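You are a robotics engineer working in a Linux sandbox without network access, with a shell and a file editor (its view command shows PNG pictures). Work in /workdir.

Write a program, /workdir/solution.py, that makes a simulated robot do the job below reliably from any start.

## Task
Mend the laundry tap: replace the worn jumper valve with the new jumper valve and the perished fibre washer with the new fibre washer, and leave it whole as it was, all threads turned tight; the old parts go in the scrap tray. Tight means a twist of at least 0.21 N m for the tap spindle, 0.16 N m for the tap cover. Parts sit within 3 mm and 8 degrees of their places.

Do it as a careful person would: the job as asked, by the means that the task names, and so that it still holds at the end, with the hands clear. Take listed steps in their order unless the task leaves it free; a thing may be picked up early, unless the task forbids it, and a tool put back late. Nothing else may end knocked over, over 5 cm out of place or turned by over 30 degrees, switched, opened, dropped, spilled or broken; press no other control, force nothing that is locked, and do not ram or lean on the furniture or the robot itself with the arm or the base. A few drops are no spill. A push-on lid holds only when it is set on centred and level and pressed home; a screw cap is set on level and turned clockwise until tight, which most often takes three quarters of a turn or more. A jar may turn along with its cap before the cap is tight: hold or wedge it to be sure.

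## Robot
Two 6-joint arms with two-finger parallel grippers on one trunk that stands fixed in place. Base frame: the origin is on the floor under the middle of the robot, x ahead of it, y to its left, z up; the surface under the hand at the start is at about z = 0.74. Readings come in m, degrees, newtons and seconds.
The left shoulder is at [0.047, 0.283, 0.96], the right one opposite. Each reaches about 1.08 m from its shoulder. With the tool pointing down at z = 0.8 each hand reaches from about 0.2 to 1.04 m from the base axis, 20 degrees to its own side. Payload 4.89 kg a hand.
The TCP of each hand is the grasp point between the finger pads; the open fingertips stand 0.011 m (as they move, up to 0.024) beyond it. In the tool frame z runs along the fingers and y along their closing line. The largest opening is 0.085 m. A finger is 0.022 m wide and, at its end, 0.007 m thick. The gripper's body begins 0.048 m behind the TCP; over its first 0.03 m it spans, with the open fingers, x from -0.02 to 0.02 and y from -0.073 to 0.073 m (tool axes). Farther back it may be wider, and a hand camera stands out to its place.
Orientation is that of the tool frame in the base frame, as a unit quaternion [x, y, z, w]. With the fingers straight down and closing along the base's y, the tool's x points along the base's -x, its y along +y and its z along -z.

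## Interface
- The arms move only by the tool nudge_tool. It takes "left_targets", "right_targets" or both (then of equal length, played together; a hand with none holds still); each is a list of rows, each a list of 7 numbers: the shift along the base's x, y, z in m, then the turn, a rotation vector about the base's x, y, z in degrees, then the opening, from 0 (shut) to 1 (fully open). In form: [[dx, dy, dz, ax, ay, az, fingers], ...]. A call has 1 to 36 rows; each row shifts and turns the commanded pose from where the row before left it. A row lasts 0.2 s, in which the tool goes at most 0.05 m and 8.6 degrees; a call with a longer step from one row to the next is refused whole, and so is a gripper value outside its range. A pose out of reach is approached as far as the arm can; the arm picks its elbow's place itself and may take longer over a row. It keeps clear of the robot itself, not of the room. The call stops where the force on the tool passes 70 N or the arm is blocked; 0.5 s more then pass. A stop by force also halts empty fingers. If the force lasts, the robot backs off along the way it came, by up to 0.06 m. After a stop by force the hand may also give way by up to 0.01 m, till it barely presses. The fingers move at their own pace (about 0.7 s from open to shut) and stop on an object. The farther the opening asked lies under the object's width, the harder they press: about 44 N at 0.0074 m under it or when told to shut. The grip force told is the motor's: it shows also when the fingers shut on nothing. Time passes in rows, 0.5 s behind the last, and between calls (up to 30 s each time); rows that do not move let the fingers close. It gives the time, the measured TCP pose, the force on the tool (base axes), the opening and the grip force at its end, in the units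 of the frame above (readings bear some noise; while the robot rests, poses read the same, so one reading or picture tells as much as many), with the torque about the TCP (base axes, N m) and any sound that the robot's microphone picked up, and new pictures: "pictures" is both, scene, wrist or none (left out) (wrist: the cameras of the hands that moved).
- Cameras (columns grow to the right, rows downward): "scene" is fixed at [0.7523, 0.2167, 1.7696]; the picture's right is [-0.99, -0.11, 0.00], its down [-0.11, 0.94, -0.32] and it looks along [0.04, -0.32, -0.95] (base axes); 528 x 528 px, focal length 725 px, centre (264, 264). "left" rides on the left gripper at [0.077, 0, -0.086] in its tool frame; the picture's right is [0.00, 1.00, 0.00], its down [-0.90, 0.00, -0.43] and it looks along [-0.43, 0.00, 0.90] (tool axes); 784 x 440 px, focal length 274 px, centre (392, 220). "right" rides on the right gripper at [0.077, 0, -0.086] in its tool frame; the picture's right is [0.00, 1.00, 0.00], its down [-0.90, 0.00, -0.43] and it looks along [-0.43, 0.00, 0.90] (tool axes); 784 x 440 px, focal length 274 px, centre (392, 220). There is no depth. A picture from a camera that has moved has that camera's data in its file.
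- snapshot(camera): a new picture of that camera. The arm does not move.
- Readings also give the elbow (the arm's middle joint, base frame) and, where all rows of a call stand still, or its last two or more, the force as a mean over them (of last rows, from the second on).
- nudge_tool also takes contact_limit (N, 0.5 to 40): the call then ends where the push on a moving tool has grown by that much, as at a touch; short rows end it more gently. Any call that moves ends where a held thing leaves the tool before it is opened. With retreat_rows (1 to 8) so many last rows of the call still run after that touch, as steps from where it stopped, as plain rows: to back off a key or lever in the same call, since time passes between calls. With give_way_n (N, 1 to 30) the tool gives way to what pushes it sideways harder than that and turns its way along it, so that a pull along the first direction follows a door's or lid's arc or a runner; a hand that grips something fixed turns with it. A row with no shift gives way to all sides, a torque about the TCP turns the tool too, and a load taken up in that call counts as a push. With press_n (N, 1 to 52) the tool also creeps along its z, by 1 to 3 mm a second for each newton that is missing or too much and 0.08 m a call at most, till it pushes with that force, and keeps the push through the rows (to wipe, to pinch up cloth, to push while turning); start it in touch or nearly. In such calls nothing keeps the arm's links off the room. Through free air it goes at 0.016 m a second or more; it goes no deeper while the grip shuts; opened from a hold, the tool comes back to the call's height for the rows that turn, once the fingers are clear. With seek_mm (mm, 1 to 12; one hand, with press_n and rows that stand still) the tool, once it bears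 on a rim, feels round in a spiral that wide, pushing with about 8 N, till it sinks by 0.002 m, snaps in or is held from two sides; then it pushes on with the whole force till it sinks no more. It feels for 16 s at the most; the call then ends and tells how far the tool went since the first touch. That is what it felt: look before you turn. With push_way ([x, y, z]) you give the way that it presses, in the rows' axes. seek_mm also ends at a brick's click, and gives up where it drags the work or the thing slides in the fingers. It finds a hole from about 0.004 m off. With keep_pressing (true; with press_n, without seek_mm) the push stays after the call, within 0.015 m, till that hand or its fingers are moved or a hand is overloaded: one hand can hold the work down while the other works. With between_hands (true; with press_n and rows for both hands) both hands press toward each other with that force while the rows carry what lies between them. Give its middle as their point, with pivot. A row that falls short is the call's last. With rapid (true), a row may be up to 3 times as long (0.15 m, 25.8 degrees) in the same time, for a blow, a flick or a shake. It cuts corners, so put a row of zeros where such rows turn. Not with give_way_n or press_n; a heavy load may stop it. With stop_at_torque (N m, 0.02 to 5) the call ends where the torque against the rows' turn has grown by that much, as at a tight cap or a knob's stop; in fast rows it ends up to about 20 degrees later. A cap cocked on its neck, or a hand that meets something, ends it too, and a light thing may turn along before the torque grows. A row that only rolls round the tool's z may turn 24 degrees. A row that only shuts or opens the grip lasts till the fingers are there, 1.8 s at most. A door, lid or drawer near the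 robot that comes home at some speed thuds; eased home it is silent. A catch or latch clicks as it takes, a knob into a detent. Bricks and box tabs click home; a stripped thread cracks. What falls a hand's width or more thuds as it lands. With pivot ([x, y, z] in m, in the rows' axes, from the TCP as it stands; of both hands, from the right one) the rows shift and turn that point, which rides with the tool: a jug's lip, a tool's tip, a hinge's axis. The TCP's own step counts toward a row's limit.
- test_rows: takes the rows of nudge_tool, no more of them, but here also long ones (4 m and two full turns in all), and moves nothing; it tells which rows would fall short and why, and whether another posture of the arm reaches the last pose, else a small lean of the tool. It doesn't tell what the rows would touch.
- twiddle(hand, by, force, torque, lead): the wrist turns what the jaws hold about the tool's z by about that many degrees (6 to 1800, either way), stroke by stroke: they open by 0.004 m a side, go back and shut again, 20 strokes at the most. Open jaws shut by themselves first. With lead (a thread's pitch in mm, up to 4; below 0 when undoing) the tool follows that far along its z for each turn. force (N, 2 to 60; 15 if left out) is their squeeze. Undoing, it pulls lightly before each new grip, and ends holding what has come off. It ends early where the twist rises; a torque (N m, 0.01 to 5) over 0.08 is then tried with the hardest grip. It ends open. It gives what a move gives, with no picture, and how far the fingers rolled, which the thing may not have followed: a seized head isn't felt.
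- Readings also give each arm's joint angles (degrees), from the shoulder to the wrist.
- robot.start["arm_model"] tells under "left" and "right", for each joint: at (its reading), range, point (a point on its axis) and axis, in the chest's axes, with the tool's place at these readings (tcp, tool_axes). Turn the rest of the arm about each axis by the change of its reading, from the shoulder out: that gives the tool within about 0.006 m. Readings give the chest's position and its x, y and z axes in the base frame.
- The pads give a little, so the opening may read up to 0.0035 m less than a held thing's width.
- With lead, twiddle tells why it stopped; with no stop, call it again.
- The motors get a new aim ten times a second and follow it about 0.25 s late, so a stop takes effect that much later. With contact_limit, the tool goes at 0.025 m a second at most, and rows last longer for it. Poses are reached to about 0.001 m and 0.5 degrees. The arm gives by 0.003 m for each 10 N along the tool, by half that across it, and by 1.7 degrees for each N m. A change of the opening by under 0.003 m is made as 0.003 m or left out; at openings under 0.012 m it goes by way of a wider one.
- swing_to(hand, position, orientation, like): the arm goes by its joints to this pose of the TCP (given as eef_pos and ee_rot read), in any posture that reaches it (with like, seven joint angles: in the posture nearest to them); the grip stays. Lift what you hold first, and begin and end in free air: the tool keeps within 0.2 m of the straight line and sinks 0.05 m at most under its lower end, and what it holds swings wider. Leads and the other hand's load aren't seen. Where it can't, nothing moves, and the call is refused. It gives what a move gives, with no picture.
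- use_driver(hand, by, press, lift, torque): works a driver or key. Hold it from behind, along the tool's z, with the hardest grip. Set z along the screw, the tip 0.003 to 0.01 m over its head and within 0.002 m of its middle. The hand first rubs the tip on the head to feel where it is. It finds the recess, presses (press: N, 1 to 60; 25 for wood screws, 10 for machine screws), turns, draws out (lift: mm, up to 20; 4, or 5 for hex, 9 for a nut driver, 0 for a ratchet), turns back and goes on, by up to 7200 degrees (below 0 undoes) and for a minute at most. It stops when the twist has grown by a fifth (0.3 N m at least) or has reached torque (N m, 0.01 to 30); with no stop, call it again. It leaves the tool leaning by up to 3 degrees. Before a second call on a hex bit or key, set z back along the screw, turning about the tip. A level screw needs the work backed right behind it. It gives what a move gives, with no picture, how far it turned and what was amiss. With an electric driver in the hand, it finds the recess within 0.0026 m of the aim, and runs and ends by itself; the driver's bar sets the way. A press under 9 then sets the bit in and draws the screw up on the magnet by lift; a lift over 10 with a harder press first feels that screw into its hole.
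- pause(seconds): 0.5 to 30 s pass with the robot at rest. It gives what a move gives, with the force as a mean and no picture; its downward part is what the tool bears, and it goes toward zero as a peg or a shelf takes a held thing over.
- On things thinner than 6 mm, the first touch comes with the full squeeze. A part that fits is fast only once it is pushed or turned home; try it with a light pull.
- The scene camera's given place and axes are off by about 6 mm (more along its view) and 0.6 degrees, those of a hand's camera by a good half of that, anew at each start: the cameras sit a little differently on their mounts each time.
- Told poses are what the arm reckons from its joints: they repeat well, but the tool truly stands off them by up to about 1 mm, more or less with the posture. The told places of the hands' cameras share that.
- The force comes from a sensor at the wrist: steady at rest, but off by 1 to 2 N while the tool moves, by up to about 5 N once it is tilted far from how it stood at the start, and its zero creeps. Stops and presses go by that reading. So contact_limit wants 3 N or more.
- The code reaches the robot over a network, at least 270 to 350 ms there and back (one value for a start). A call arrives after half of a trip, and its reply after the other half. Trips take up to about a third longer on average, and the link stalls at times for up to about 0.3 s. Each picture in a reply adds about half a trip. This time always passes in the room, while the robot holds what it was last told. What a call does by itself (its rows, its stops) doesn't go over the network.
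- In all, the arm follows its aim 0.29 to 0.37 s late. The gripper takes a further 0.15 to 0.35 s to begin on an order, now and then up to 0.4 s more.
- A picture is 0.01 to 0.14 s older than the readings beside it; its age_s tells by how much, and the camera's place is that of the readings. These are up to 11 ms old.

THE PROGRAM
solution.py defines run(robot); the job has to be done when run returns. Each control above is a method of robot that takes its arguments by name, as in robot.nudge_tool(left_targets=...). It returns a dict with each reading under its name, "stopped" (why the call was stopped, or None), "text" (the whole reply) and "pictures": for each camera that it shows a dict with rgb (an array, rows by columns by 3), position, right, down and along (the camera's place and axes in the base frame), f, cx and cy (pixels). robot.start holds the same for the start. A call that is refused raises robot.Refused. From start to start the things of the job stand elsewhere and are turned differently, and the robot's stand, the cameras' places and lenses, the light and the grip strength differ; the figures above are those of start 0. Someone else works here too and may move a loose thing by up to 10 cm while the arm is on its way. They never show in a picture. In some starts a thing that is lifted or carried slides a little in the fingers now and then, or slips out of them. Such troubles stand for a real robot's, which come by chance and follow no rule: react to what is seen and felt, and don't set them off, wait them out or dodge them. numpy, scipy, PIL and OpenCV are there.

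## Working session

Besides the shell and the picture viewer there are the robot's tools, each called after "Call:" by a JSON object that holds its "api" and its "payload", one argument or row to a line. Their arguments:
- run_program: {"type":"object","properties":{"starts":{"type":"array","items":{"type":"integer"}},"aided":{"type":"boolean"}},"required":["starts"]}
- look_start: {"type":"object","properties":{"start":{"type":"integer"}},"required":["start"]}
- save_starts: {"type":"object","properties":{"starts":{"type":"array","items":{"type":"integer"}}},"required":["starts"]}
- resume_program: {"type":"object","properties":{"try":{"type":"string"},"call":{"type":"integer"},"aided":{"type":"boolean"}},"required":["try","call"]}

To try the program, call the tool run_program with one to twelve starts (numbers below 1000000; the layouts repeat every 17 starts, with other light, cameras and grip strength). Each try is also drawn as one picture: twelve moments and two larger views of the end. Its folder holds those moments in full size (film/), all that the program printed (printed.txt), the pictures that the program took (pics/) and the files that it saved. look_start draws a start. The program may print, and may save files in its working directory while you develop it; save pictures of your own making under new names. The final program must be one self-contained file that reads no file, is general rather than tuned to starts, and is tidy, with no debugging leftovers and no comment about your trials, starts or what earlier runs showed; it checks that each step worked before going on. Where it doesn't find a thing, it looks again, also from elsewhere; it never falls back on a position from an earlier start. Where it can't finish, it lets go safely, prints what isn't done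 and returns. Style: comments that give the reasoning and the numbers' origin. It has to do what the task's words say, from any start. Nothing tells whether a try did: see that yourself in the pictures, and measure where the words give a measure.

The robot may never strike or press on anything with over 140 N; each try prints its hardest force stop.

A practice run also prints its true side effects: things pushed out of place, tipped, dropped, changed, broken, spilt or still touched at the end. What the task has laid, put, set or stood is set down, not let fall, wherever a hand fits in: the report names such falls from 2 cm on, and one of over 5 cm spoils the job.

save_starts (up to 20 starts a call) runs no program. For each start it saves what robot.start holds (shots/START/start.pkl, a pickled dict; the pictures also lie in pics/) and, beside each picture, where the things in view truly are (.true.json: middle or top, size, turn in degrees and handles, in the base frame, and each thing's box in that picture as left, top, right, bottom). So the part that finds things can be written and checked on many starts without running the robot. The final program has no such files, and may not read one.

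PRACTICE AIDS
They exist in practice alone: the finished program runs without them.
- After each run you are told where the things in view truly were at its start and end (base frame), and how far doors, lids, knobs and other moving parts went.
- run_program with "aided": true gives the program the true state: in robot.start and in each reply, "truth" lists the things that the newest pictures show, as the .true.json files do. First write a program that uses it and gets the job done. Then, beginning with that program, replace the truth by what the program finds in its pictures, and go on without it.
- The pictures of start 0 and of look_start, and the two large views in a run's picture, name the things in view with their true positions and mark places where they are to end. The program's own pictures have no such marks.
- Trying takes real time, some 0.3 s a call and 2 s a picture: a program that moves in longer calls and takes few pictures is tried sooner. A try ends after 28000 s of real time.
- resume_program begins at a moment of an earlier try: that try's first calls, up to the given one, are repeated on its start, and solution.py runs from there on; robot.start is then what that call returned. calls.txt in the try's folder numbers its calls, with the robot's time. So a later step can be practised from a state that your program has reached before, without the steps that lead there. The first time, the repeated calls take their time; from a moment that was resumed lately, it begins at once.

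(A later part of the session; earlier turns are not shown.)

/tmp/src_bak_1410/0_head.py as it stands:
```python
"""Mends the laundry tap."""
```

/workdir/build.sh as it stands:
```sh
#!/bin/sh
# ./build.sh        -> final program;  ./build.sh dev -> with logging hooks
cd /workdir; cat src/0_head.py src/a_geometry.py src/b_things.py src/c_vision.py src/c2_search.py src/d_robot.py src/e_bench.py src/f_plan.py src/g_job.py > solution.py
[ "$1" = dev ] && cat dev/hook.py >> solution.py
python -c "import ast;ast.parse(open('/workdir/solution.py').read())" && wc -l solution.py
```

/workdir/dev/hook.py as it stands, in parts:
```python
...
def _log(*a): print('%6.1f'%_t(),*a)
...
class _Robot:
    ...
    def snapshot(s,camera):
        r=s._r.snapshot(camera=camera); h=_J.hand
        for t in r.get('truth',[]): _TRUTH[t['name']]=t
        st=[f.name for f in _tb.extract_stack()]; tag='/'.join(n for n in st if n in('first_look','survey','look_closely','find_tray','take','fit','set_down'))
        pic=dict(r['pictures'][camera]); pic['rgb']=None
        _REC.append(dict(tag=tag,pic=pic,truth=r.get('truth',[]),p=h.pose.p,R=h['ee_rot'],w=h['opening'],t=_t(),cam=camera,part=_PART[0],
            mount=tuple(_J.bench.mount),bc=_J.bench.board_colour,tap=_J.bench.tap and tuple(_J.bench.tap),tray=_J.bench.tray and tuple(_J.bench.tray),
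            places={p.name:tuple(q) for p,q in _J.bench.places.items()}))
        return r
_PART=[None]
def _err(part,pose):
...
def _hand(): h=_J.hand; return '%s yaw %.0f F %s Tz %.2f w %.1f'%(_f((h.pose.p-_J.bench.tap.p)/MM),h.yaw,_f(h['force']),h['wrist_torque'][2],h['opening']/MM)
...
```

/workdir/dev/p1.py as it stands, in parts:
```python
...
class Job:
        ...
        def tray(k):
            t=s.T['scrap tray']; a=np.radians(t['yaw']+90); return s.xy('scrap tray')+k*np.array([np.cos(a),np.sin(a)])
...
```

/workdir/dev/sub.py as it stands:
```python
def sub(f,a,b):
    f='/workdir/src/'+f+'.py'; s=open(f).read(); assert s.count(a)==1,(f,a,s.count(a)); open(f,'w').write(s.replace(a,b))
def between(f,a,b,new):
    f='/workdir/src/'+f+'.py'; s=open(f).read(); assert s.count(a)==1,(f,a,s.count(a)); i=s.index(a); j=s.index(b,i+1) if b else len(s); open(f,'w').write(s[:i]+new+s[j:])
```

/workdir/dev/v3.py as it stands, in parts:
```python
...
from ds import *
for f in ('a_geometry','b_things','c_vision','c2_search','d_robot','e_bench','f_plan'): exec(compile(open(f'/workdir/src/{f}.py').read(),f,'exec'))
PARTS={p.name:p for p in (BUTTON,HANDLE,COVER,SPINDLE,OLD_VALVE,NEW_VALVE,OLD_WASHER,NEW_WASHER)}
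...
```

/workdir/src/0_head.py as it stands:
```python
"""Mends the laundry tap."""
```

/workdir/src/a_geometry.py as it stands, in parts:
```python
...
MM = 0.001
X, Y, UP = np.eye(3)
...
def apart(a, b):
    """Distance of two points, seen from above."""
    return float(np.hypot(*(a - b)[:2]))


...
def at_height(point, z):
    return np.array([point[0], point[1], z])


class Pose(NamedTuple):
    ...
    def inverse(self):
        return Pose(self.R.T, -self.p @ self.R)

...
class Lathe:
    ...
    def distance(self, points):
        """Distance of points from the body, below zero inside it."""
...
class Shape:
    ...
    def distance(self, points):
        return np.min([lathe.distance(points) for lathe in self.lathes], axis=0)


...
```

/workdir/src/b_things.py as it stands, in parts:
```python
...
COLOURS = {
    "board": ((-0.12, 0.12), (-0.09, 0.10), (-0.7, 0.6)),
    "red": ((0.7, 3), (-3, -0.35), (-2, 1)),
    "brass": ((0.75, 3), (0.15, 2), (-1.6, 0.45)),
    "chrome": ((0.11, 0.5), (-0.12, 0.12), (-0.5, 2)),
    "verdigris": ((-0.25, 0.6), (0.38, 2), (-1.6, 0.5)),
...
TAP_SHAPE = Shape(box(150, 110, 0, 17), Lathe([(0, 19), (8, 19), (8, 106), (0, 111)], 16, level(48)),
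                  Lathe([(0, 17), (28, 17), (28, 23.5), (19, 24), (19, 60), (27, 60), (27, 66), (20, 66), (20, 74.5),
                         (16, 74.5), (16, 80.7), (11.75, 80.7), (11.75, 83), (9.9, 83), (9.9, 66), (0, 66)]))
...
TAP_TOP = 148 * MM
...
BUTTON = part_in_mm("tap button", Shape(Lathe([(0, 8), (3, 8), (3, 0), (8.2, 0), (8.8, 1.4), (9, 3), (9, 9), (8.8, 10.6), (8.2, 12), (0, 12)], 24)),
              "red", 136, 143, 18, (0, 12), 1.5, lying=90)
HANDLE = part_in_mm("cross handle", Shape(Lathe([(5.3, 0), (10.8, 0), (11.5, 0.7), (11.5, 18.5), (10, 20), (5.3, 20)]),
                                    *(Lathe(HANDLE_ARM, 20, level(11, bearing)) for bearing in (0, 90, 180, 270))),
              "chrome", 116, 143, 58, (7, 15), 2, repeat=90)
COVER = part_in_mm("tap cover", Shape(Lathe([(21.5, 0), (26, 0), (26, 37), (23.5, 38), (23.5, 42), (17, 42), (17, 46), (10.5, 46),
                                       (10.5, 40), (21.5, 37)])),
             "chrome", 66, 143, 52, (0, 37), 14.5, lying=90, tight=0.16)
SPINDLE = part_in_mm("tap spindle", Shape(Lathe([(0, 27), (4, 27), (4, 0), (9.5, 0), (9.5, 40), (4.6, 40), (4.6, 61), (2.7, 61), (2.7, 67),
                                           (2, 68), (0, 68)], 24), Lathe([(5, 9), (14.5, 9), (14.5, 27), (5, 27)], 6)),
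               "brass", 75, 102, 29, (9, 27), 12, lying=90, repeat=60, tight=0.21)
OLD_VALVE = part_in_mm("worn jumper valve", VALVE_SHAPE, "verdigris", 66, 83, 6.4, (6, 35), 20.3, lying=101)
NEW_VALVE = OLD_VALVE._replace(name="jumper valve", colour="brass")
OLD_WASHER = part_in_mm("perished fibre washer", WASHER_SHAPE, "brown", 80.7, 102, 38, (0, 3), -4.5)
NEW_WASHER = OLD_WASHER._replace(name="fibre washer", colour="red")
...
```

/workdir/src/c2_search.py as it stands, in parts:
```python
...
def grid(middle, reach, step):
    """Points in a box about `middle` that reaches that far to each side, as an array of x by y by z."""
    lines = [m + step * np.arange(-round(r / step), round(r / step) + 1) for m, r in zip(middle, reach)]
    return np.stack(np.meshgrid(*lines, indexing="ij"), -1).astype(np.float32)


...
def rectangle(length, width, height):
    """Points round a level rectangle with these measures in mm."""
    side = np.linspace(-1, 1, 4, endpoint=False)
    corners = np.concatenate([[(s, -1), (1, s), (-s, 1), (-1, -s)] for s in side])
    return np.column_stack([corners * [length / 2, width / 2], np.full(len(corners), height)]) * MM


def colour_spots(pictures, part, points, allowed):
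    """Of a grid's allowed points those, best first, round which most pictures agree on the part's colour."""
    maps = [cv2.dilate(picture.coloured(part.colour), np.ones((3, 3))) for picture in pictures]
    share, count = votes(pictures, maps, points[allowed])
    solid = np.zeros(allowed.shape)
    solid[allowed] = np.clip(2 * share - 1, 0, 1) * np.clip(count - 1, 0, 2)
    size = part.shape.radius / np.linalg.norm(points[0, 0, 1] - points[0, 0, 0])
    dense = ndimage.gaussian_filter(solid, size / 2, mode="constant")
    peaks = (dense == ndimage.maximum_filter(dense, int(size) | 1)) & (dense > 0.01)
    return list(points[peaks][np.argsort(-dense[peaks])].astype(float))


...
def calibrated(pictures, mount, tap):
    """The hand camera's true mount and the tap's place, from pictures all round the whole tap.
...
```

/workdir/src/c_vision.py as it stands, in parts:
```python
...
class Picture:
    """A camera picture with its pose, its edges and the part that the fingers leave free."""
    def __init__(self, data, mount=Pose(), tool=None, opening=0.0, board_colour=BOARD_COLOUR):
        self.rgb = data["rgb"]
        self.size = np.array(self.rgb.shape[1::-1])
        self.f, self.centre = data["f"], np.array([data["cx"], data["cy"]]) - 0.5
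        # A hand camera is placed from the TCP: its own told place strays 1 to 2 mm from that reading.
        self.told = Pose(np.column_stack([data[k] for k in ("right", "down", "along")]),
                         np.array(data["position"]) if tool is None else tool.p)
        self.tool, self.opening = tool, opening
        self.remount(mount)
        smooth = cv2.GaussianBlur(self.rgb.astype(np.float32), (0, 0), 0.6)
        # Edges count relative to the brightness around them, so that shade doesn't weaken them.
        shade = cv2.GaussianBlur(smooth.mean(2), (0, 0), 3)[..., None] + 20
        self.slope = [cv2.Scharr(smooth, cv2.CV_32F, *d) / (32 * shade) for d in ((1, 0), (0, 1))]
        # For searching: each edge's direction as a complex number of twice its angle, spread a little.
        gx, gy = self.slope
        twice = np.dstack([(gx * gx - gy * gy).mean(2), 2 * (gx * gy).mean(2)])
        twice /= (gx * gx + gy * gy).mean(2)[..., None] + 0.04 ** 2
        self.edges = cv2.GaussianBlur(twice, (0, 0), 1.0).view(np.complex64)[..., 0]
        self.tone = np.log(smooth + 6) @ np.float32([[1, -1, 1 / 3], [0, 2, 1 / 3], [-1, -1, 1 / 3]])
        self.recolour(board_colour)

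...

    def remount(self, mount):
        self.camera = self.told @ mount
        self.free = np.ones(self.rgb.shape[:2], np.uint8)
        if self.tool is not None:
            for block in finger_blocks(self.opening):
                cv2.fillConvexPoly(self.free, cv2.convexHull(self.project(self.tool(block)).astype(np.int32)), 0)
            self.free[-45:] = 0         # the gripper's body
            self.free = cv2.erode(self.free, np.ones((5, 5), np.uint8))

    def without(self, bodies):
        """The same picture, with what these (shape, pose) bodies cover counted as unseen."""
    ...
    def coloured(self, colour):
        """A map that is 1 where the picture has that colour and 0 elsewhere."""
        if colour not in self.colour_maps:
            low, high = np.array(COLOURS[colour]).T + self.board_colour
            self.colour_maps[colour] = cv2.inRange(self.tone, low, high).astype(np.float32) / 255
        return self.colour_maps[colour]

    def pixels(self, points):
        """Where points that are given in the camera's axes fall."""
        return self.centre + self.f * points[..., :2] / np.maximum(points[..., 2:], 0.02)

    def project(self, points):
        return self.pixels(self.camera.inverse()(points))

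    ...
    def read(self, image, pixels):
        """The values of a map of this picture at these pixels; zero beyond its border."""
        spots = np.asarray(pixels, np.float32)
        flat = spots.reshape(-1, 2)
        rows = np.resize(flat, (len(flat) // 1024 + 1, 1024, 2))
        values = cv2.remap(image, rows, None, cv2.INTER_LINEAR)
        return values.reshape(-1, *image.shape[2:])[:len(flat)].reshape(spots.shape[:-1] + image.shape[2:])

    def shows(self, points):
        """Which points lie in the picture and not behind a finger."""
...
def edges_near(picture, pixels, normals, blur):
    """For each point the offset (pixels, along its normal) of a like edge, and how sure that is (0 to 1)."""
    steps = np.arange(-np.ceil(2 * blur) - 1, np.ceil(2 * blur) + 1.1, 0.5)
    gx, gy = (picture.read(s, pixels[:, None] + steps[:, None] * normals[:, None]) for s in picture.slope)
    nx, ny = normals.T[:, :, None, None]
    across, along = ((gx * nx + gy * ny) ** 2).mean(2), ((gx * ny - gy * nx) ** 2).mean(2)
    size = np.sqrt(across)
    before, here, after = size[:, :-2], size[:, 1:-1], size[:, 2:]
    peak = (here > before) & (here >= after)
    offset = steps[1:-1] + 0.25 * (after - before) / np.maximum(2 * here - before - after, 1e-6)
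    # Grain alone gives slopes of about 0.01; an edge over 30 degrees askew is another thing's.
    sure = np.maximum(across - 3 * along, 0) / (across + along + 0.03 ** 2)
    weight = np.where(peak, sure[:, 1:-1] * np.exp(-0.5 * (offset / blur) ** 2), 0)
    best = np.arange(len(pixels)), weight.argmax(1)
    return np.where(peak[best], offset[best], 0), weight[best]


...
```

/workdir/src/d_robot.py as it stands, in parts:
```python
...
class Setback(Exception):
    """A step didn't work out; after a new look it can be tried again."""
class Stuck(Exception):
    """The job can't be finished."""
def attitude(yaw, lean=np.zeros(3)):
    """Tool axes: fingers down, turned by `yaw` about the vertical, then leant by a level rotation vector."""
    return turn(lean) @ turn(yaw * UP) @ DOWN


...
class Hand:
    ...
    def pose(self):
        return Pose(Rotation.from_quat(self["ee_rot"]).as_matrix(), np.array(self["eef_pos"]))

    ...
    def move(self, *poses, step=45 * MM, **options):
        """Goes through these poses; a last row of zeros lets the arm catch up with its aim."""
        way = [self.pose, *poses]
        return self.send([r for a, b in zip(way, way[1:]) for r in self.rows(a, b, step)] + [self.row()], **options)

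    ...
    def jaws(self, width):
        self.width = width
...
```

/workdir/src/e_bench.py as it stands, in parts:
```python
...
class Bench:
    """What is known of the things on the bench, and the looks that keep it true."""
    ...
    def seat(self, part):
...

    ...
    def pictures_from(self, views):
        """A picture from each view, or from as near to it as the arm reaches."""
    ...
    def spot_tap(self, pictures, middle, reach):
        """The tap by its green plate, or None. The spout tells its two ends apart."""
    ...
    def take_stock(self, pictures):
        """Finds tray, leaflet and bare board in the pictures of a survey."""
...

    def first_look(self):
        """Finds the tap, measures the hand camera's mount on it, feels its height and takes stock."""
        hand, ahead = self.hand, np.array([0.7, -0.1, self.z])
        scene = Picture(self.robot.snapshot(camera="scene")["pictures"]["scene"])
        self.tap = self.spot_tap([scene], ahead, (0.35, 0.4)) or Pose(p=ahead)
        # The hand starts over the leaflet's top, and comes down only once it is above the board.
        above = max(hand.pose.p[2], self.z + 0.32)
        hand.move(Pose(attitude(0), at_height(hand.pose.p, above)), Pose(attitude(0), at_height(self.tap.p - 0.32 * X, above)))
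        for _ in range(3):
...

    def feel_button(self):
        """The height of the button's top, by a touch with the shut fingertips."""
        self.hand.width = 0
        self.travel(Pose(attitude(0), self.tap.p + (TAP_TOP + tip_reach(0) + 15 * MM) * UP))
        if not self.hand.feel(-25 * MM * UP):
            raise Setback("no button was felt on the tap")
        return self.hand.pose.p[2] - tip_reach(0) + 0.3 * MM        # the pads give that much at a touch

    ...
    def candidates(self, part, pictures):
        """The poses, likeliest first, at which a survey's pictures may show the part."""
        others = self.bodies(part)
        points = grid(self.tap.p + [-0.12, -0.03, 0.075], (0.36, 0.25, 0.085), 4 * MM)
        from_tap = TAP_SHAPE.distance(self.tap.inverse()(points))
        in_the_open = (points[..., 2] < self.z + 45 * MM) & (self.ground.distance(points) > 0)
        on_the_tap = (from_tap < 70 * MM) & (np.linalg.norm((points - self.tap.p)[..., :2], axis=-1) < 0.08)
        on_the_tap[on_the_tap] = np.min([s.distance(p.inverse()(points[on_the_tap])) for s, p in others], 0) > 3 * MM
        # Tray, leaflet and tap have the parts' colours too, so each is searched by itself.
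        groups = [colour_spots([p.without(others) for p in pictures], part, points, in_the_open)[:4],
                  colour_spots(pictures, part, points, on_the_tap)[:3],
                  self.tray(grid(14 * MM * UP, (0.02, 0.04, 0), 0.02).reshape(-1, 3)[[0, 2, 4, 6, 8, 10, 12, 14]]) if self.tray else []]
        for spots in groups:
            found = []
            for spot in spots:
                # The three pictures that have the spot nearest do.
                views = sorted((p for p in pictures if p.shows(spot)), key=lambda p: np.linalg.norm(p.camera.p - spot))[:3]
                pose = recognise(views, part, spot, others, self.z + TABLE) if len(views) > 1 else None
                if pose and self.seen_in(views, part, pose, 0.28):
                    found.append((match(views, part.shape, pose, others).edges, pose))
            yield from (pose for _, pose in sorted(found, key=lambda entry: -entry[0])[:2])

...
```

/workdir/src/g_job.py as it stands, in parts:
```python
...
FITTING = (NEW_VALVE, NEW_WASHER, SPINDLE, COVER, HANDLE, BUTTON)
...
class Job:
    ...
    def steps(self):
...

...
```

```bash
cd /workdir; cat > /tmp/ed.py <<'E'
exec(open('/workdir/dev/sub.py').read())
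between('c_vision','        smooth = cv2.GaussianBlur(self.rgb','    def remount','''        smooth = self.smooth()
        # Edges count relative to the brightness around them, so that shade doesn't weaken them.
        shade = cv2.GaussianBlur(smooth.mean(2), (0, 0), 3)[..., None] + 20
        gx, gy = (cv2.Scharr(smooth, cv2.CV_32F, *d) / (32 * shade) for d in ((1, 0), (0, 1)))
        self.slope = [np.int16(g / SLOPE_UNIT) for g in (gx, gy)]
        # For searching: each edge's direction as a complex number of twice its angle, spread a little.
        twice = np.dstack([(gx * gx - gy * gy).mean(2), 2 * (gx * gy).mean(2)])
        twice /= (gx * gx + gy * gy).mean(2)[..., None] + 0.04 ** 2
        self.edges = cv2.GaussianBlur(twice, (0, 0), 1.0).view(np.complex64)[..., 0]
        self.recolour(board_colour)

    def smooth(self):
        return cv2.GaussianBlur(self.rgb.astype(np.float32), (0, 0), 0.6)

    def tone(self):
        """Warmth, greenness and lightness of each pixel."""
        return np.log(self.smooth() + 6) @ np.float32([[1, -1, 1 / 3], [0, 2, 1 / 3], [-1, -1, 1 / 3]])

    def recolour(self, board_colour):
        self.board_colour, self.last_map = board_colour, {}

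''')
between('c_vision','        if colour not in self.colour_maps:','    def pixels','''        if colour not in self.last_map:
            low, high = np.array(COLOURS[colour]).T + self.board_colour
            self.last_map = {colour: cv2.inRange(self.tone(), low, high).astype(np.float32) / 255}
        return self.last_map[colour]

''')
sub('c_vision','gx, gy = (picture.read(s, pixels[:, None] + steps[:, None] * normals[:, None]) for s in picture.slope)',
 'gx, gy = (picture.read(s, pixels[:, None] + steps[:, None] * normals[:, None]) * SLOPE_UNIT for s in picture.slope)')
sub('c_vision','''pictures

def tip_reach''','''pictures

SLOPE_UNIT = 1 / 8000       # brightness slopes are kept as 16-bit numbers, which halves a picture's memory


def tip_reach''')
between('e_bench','    def first_look(self):','    def feel_button','''    def measure_tap(self):
        """Measures the tap's place and the hand camera's mount in pictures from all round; False if it isn't there."""
        stops = [(0, 0, 40, 0), (-50, 30, 50, -75), (0, 0, 40, -150), (-20, -50, 100, -150), (-50, 0, 100, 0),
                 (-50, -40, 40, 75), (0, 30, 60, 150)]      # mm from the button, and yaw
        top = self.tap.p + TAP_TOP * UP
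        close = self.pictures_from([Pose(attitude(yaw), top + np.array(shift) * MM) for *shift, yaw in stops])
        mount, tap, fit = calibrated(close, self.mount, self.tap)
        if fit.edges < 0.3:
            return False
        # Pictures can't tell a lower tap from a higher camera, but a touch can.
        self.tap = tap
        self.z = self.feel_button() - TAP_TOP
        self.mount, self.tap, _ = calibrated(close, mount, Pose(tap.R, at_height(tap.p, self.z)))
        ring = self.tap(np.concatenate([rectangle(190, 150, 0), rectangle(220, 170, 0)]))
        self.board_colour = np.median(np.concatenate([p.read(p.tone(), p.project(ring))[p.shows(ring)] for p in close]), 0)
        return True

    def first_look(self):
        """Finds the tap, roughly in the scene picture and then with the hand's camera, and takes stock."""
        hand, ahead = self.hand, np.array([0.7, -0.1, self.z])
        scene = Picture(self.robot.snapshot(camera="scene")["pictures"]["scene"])
        self.tap = self.spot_tap([scene], ahead, (0.35, 0.4)) or Pose(p=ahead)
        # The hand starts over the leaflet's top, and comes down only once it is above the board.
        above = max(hand.pose.p[2], self.z + 0.32)
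        hand.move(Pose(attitude(0), at_height(hand.pose.p, above)),
                  Pose(attitude(0), at_height(self.tap.p - 0.32 * X, above)))
        for _ in range(3):
            survey = self.survey()
            tap = self.spot_tap(survey, self.tap.p, (0.2, 0.2))
            self.tap = tap or self.tap
            if tap and self.measure_tap():
                break
        else:
            raise Stuck("the tap wasn't found")
        for picture in survey:
            picture.recolour(self.board_colour)
            picture.remount(self.mount)
        self.places = {part: self.seat(part) for part in (BUTTON, HANDLE, COVER, SPINDLE, OLD_VALVE, OLD_WASHER)}
        self.take_stock(survey)
        for part in (NEW_WASHER, NEW_VALVE):
            self.places.update((part, pose) for pose in itertools.islice(self.candidates(part, survey), 1))
            self.unsure.add(part)

''')
between('e_bench','        from_tap = TAP_SHAPE','        for spots in groups:','''        in_the_open = points[..., 2] < self.z + 45 * MM
        in_the_open[in_the_open] = self.ground.distance(points[in_the_open]) > 0
        on_the_tap = np.linalg.norm(points[..., :2] - np.float32(self.tap.p[:2]), axis=-1) < 0.08
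        on_the_tap[on_the_tap] = np.min([s.distance(p.inverse()(points[on_the_tap])) for s, p in others], 0) > 3 * MM
        in_the_tray = np.array([(x, y, 14) for x in (-18, 18) for y in (-36, -12, 12, 36)]) * MM
        # Tray, leaflet and tap have the parts' colours too, so each is searched by itself.
        groups = [colour_spots([p.without(others) for p in pictures], part, points, in_the_open)[:4],
                  colour_spots(pictures, part, points, on_the_tap)[:3],
                  self.tray(in_the_tray) if self.tray else []]
''')
sub('c2_search','solid = np.zeros(allowed.shape)','solid = np.zeros(allowed.shape, np.float32)')
sub('c2_search','''    return np.stack(np.meshgrid(*lines, indexing="ij"), -1).astype(np.float32)''','''    return np.stack(np.meshgrid(*lines, indexing="ij", copy=False), -1, dtype=np.float32)''')
E
python /tmp/ed.py; sed -i 's/^calibrated(cl,r.mount,b.tap); mem(.cal.)/calibrated(cl,r.mount,b.tap); del cl; mem("cal")/' /tmp/t6.py; python /tmp/t6.py; grep -n "tone" src/*.py dev/v3.py dev/hook.py
```

```text
start rss 100 peak 100 0.5s
rec rss 102 peak 102 0.5s
survey rss 181 peak 196 0.9s
spot rss 195 peak 196 3.1s
close 7 rss 252 peak 267 3.4s
cal rss 192 peak 267 6.1s
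stock rss 194 peak 267 8.3s
[ 0.55 -0.07  0.76]
cand rss 212 peak 267 9.7s
[ 0.65 -0.13  0.75]
cand rss 200 peak 267 16.5s
src/c_vision.py:53:    def tone(self):
src/c_vision.py:82:            self.last_map = {colour: cv2.inRange(self.tone(), low, high).astype(np.float32) / 255}
src/e_bench.py:155:        self.board_colour = np.median(np.concatenate([p.read(p.tone(), p.project(ring))[p.shows(ring)] for p in close]), 0)
```

```bash
cd /workdir; grep -B6 -A8 "left the tool" runs/032_start218/log.txt | cut -c1-190; grep -H "Setback" runs/02[7-9]*/log.txt runs/03*/log.txt | cut -c1-150 | sort | uniq -c
```

```text
 732.1    follow [-0.1 -0.0] 0.2 0.46
 732.1    seen? True jumper valve [467.59 0.48 1692.46 0.83] at [-0.1 -0.3 66.3] tilt 1 yaw 0 ERR [0.2 -1.3 0.7] true tilt 0
 732.1 found jumper valve at [-0.1 -0.2 66.0] tilt 0 yaw -0 ERR [0.1 -1.4 0.4] true tilt 0 cpu 0.5
 737.6    still True brass tol 4 near 269 best 269
 747.7    feel False [-121.2 35.6 35.9] yaw 0 F [-1.0 1.3 -0.1] Tz 0.02 w 45.1
 751.9    closed [-121.6 35.9 34.7] yaw 0 F [-0.9 1.3 0.5] Tz 0.01 w 28.5
Setback: stopped in row 7 (right hand): the held thing left the tool; the commanded pose is now the measured one
 754.7 recover [-121.9 35.7 60.7] yaw 0 F [-1.0 1.2 -0.8] Tz 0.00 w 19.8
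 759.4    feel False [-122.0 35.6 90.1] yaw 0 F [-1.2 0.3 -0.4] Tz -0.03 w 31.7
 776.1    seen? True tap spindle [1360.10 0.64 6044.71 0.90] at [-122.2 36.9 0.2] tilt 0 yaw 150 ERR [-0.1 -1.2 0.6] true tilt 0
 776.1    seen? True tap spindle [1360.00 0.64 6043.86 0.90] at [-122.2 36.9 0.2] tilt 0 yaw 30 ERR [-0.1 -1.2 0.6] true tilt 0
 776.1 found tap spindle at [-122.2 37.0 0.0] tilt 0 yaw 30 ERR [-0.1 -1.2 0.4] true tilt 0 cpu 5.1
 792.1    follow [0.1 -0.2] 0.2 0.48
 792.1    seen? True jumper valve [462.22 0.48 1662.71 0.84] at [-0.2 -0.2 65.8] tilt 1 yaw 0 ERR [0.2 -1.3 0.2] true tilt 0
 792.1 found jumper valve at [-0.0 -0.2 66.0] tilt 0 yaw -0 ERR [0.1 -1.4 0.4] true tilt 0 cpu 0.5
      2 runs/027_start0/log.txt:Setback: the fingers met something on the way to the tap button
      8 runs/027_start15/log.txt:Setback: the fingers didn't close on the tap spindle
      8 runs/027_start9/log.txt:Setback: the fingers didn't close on the tap spindle
      1 runs/027_start9/log.txt:Setback: the tap button doesn't come free
      1 runs/027_start9/log.txt:Setback: the tap button is no longer where it was
      8 runs/028_start0/log.txt:Setback: no way was found to take the perished fibre washer and set it down
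      8 runs/028_start15/log.txt:Setback: no way was found to take the perished fibre washer and set it down
      8 runs/028_start3/log.txt:Setback: no way was found to take the perished fibre washer and set it down
      8 runs/028_start9/log.txt:Setback: no way was found to take the perished fibre washer and set it down
      1 runs/028_start9/log.txt:Setback: stopped in row 12 (right hand): the held thing left the tool; the commanded pose is now the measured one
      8 runs/029_start0/log.txt:Setback: no way was found to take the perished fibre washer and set it down
      1 runs/029_start0/log.txt:Setback: the cross handle is no longer where it was
      1 runs/029_start15/log.txt:Setback: stopped in row 7 (right hand): the held thing left the tool; the commanded pose is now the measured one
      7 runs/029_start15/log.txt:Setback: the jumper valve has slid in the fingers
      1 runs/029_start3/log.txt:Setback: stopped in row 8 (right hand): the held thing left the tool; the commanded pose is now the measured one
      8 runs/029_start3/log.txt:Setback: the jumper valve has slid in the fingers
      1 runs/030_start17/log.txt:Setback: the tap spindle has slid in the fingers
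      1 runs/030_start23/log.txt:Setback: the tap cover has slid in the fingers
      1 runs/030_start24/log.txt:Setback: stopped in row 8 (right hand): the held thing left the tool; the commanded pose is now the measured one
      6 runs/032_start212/log.txt:Setback: no way was found to take the fibre washer and set it down
      7 runs/032_start213/log.txt:Setback: the fingers met something on the way to the jumper valve
      1 runs/032_start214/log.txt:Setback: the tap button is no longer where it was
      1 runs/032_start218/log.txt:Setback: stopped in row 7 (right hand): the held thing left the tool; the commanded pose is now the measured one
```

```bash
cd /workdir; for d in 028_start9 029_start15 029_start3 030_start24; do echo == $d; grep -B3 -A7 "^Setback.*left the tool" runs/$d/log.txt | grep -v "seen?\|follow" | cut -c1-150; done
```

```text
== 028_start9
 256.1    closed [-0.5 0.1 106.9] yaw -150 F [0.4 -0.7 0.7] Tz 0.01 w 52.1
 259.8    stroke False [0.1 -0.1 110.0] yaw 150 F [0.1 0.2 0.3] Tz 0.01 w 52.1
 266.1    feel False [-0.1 -0.1 194.9] yaw 150 F [0.2 -0.1 -0.4] Tz 0.00 w 52.1
Setback: stopped in row 12 (right hand): the held thing left the tool; the commanded pose is now the measured one
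 269.4 recover [-140.3 -99.0 142.8] yaw 0 F [0.4 0.0 0.5] Tz 0.02 w 3.6
 273.6    feel False [-140.4 -98.5 172.3] yaw 0 F [0.4 -0.5 0.0] Tz -0.01 w 16.1
 316.1 stock tray ('[0.558 -0.248 0.749]', 0) leaflet ('[0.833 -0.422 0.740]', 10) cpu 2.7
== 029_start15
 350.1    stroke False [-0.4 0.3 114.9] yaw 150 F [-0.2 -1.5 -5.3] Tz -0.04 w 28.3
 360.5    closed [0.0 -0.0 114.3] yaw -150 F [0.1 1.2 0.9] Tz -0.02 w 28.3
 364.1    stroke False [0.7 -0.1 117.4] yaw 150 F [0.3 -0.1 -0.8] Tz -0.01 w 28.3
Setback: stopped in row 7 (right hand): the held thing left the tool; the commanded pose is now the measured one
 367.2 recover [0.5 -0.3 141.0] yaw 150 F [1.7 0.3 -5.9] Tz -0.01 w 19.9
 371.3    feel False [0.6 -0.7 171.2] yaw 150 F [-0.1 0.2 -0.5] Tz -0.02 w 31.5
 384.2 found tap spindle at [0.1 0.0 81.0] tilt 0 yaw 3 ERR [1.0 -1.2 0.8] true tilt 0 cpu 6.6
 384.2 plan grip [0.1 0.0 116.5] yaw -147 lean [0 0] pitch 0 open 45 place [-101.0 -105.0 35.5] yaw 0 lean [0 0] cpu 0.0
== 029_start3
 343.9    stroke False [0.0 0.4 116.8] yaw 150 F [-4.7 -0.7 -5.4] Tz -0.05 w 28.4
 352.9    closed [-0.2 -0.1 116.5] yaw -150 F [0.2 0.0 0.2] Tz 0.02 w 28.4
 356.6    stroke False [0.0 0.2 119.5] yaw 150 F [-0.2 0.5 -0.5] Tz -0.01 w 28.4
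Setback: stopped in row 8 (right hand): the held thing left the tool; the commanded pose is now the measured one
 360.4 recover [-0.3 0.1 155.5] yaw 150 F [0.7 0.9 0.3] Tz -0.02 w 10.0
 364.2    feel False [-0.1 0.3 184.5] yaw 150 F [0.4 0.0 -0.2] Tz -0.02 w 22.0
 376.9 found tap spindle at [0.3 0.1 81.0] tilt 0 yaw 0 ERR [-0.1 -0.3 -0.1] true tilt 0 cpu 7.0
 376.9 plan grip [0.3 0.1 116.5] yaw -150 lean [-0 0] pitch 0 open 45 place [-59.0 -114.0 35.5] yaw 0 lean [0 0] cpu 0.0
== 030_start24
 353.1    stroke False [0.2 -0.1 116.3] yaw 150 F [0.1 -0.2 -5.4] Tz -0.01 w 28.3
 362.3    closed [0.0 -0.1 116.4] yaw -150 F [0.4 -0.7 0.2] Tz 0.02 w 28.3
 365.9    stroke False [0.4 -0.2 119.4] yaw 150 F [0.3 -0.5 -1.3] Tz 0.01 w 28.3
Setback: stopped in row 8 (right hand): the held thing left the tool; the commanded pose is now the measured one
 369.3 recover [-0.5 0.0 150.2] yaw 150 F [1.0 -0.7 -2.5] Tz 0.02 w 9.9
 373.5    feel False [-0.4 0.3 180.3] yaw 150 F [-0.2 -0.7 -0.4] Tz 0.01 w 22.1
 386.3 found tap spindle at [0.0 -0.0 81.0] tilt 0 yaw 1 ERR [0.4 0.2 0.4] true tilt 0 cpu 7.9
 386.3 plan grip [0.0 -0.0 116.5] yaw -149 lean [0 -0] pitch 0 open 45 place [-209.0 -126.0 35.5] yaw 0 lean [0 0] cpu 0.0
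```

```bash
cd /workdir; cat > dev/extra.py <<'E'
# development only: lets chosen parts fall on their way, to test the recovery
_rng=np.random.default_rng(_START)
_CARRIES=[(p.name,'off') for p in (BUTTON,HANDLE,COVER,SPINDLE,OLD_VALVE,OLD_WASHER)]+[(p.name,'on') for p in FITTING]
_DROPS={_CARRIES[_START%12],_CARRIES[(_START*5+7)%12]}
_old_travel=Bench.travel
def _travel(s,goal):
    if _J.carried:
        part,grip=_J.carried; key=(part.name,'on' if apart(goal.p,s.tap.p)<0.01 else 'off')
        if key in _DROPS:
            _DROPS.discard(key); h=s.hand; here=h.pose; f=_rng.choice([0,_rng.uniform(0.1,0.9),1],p=[0.2,0.6,0.2])
            z=max(s.high,goal.p[2]); mid=here.p+f*(goal.p-here.p)
            low=min(here.p[2],goal.p[2]) if (f==0 and key[1]=='on') or (f==1 and key[1]=='off') else z
            _old_travel(s,Pose(here.R if f<0.5 else goal.R,at_height(mid,_rng.uniform(low+0.02,z) if low<z else z)))
            h.jaws(grip.width+5*MM); _log('FORCED DROP',key,_hand()); h.jaws(0)
            raise Setback('forced drop of '+part.name)
    _old_travel(s,goal)
Bench.travel=_travel
E
./build.sh dev
```

```text
1714 solution.py
```

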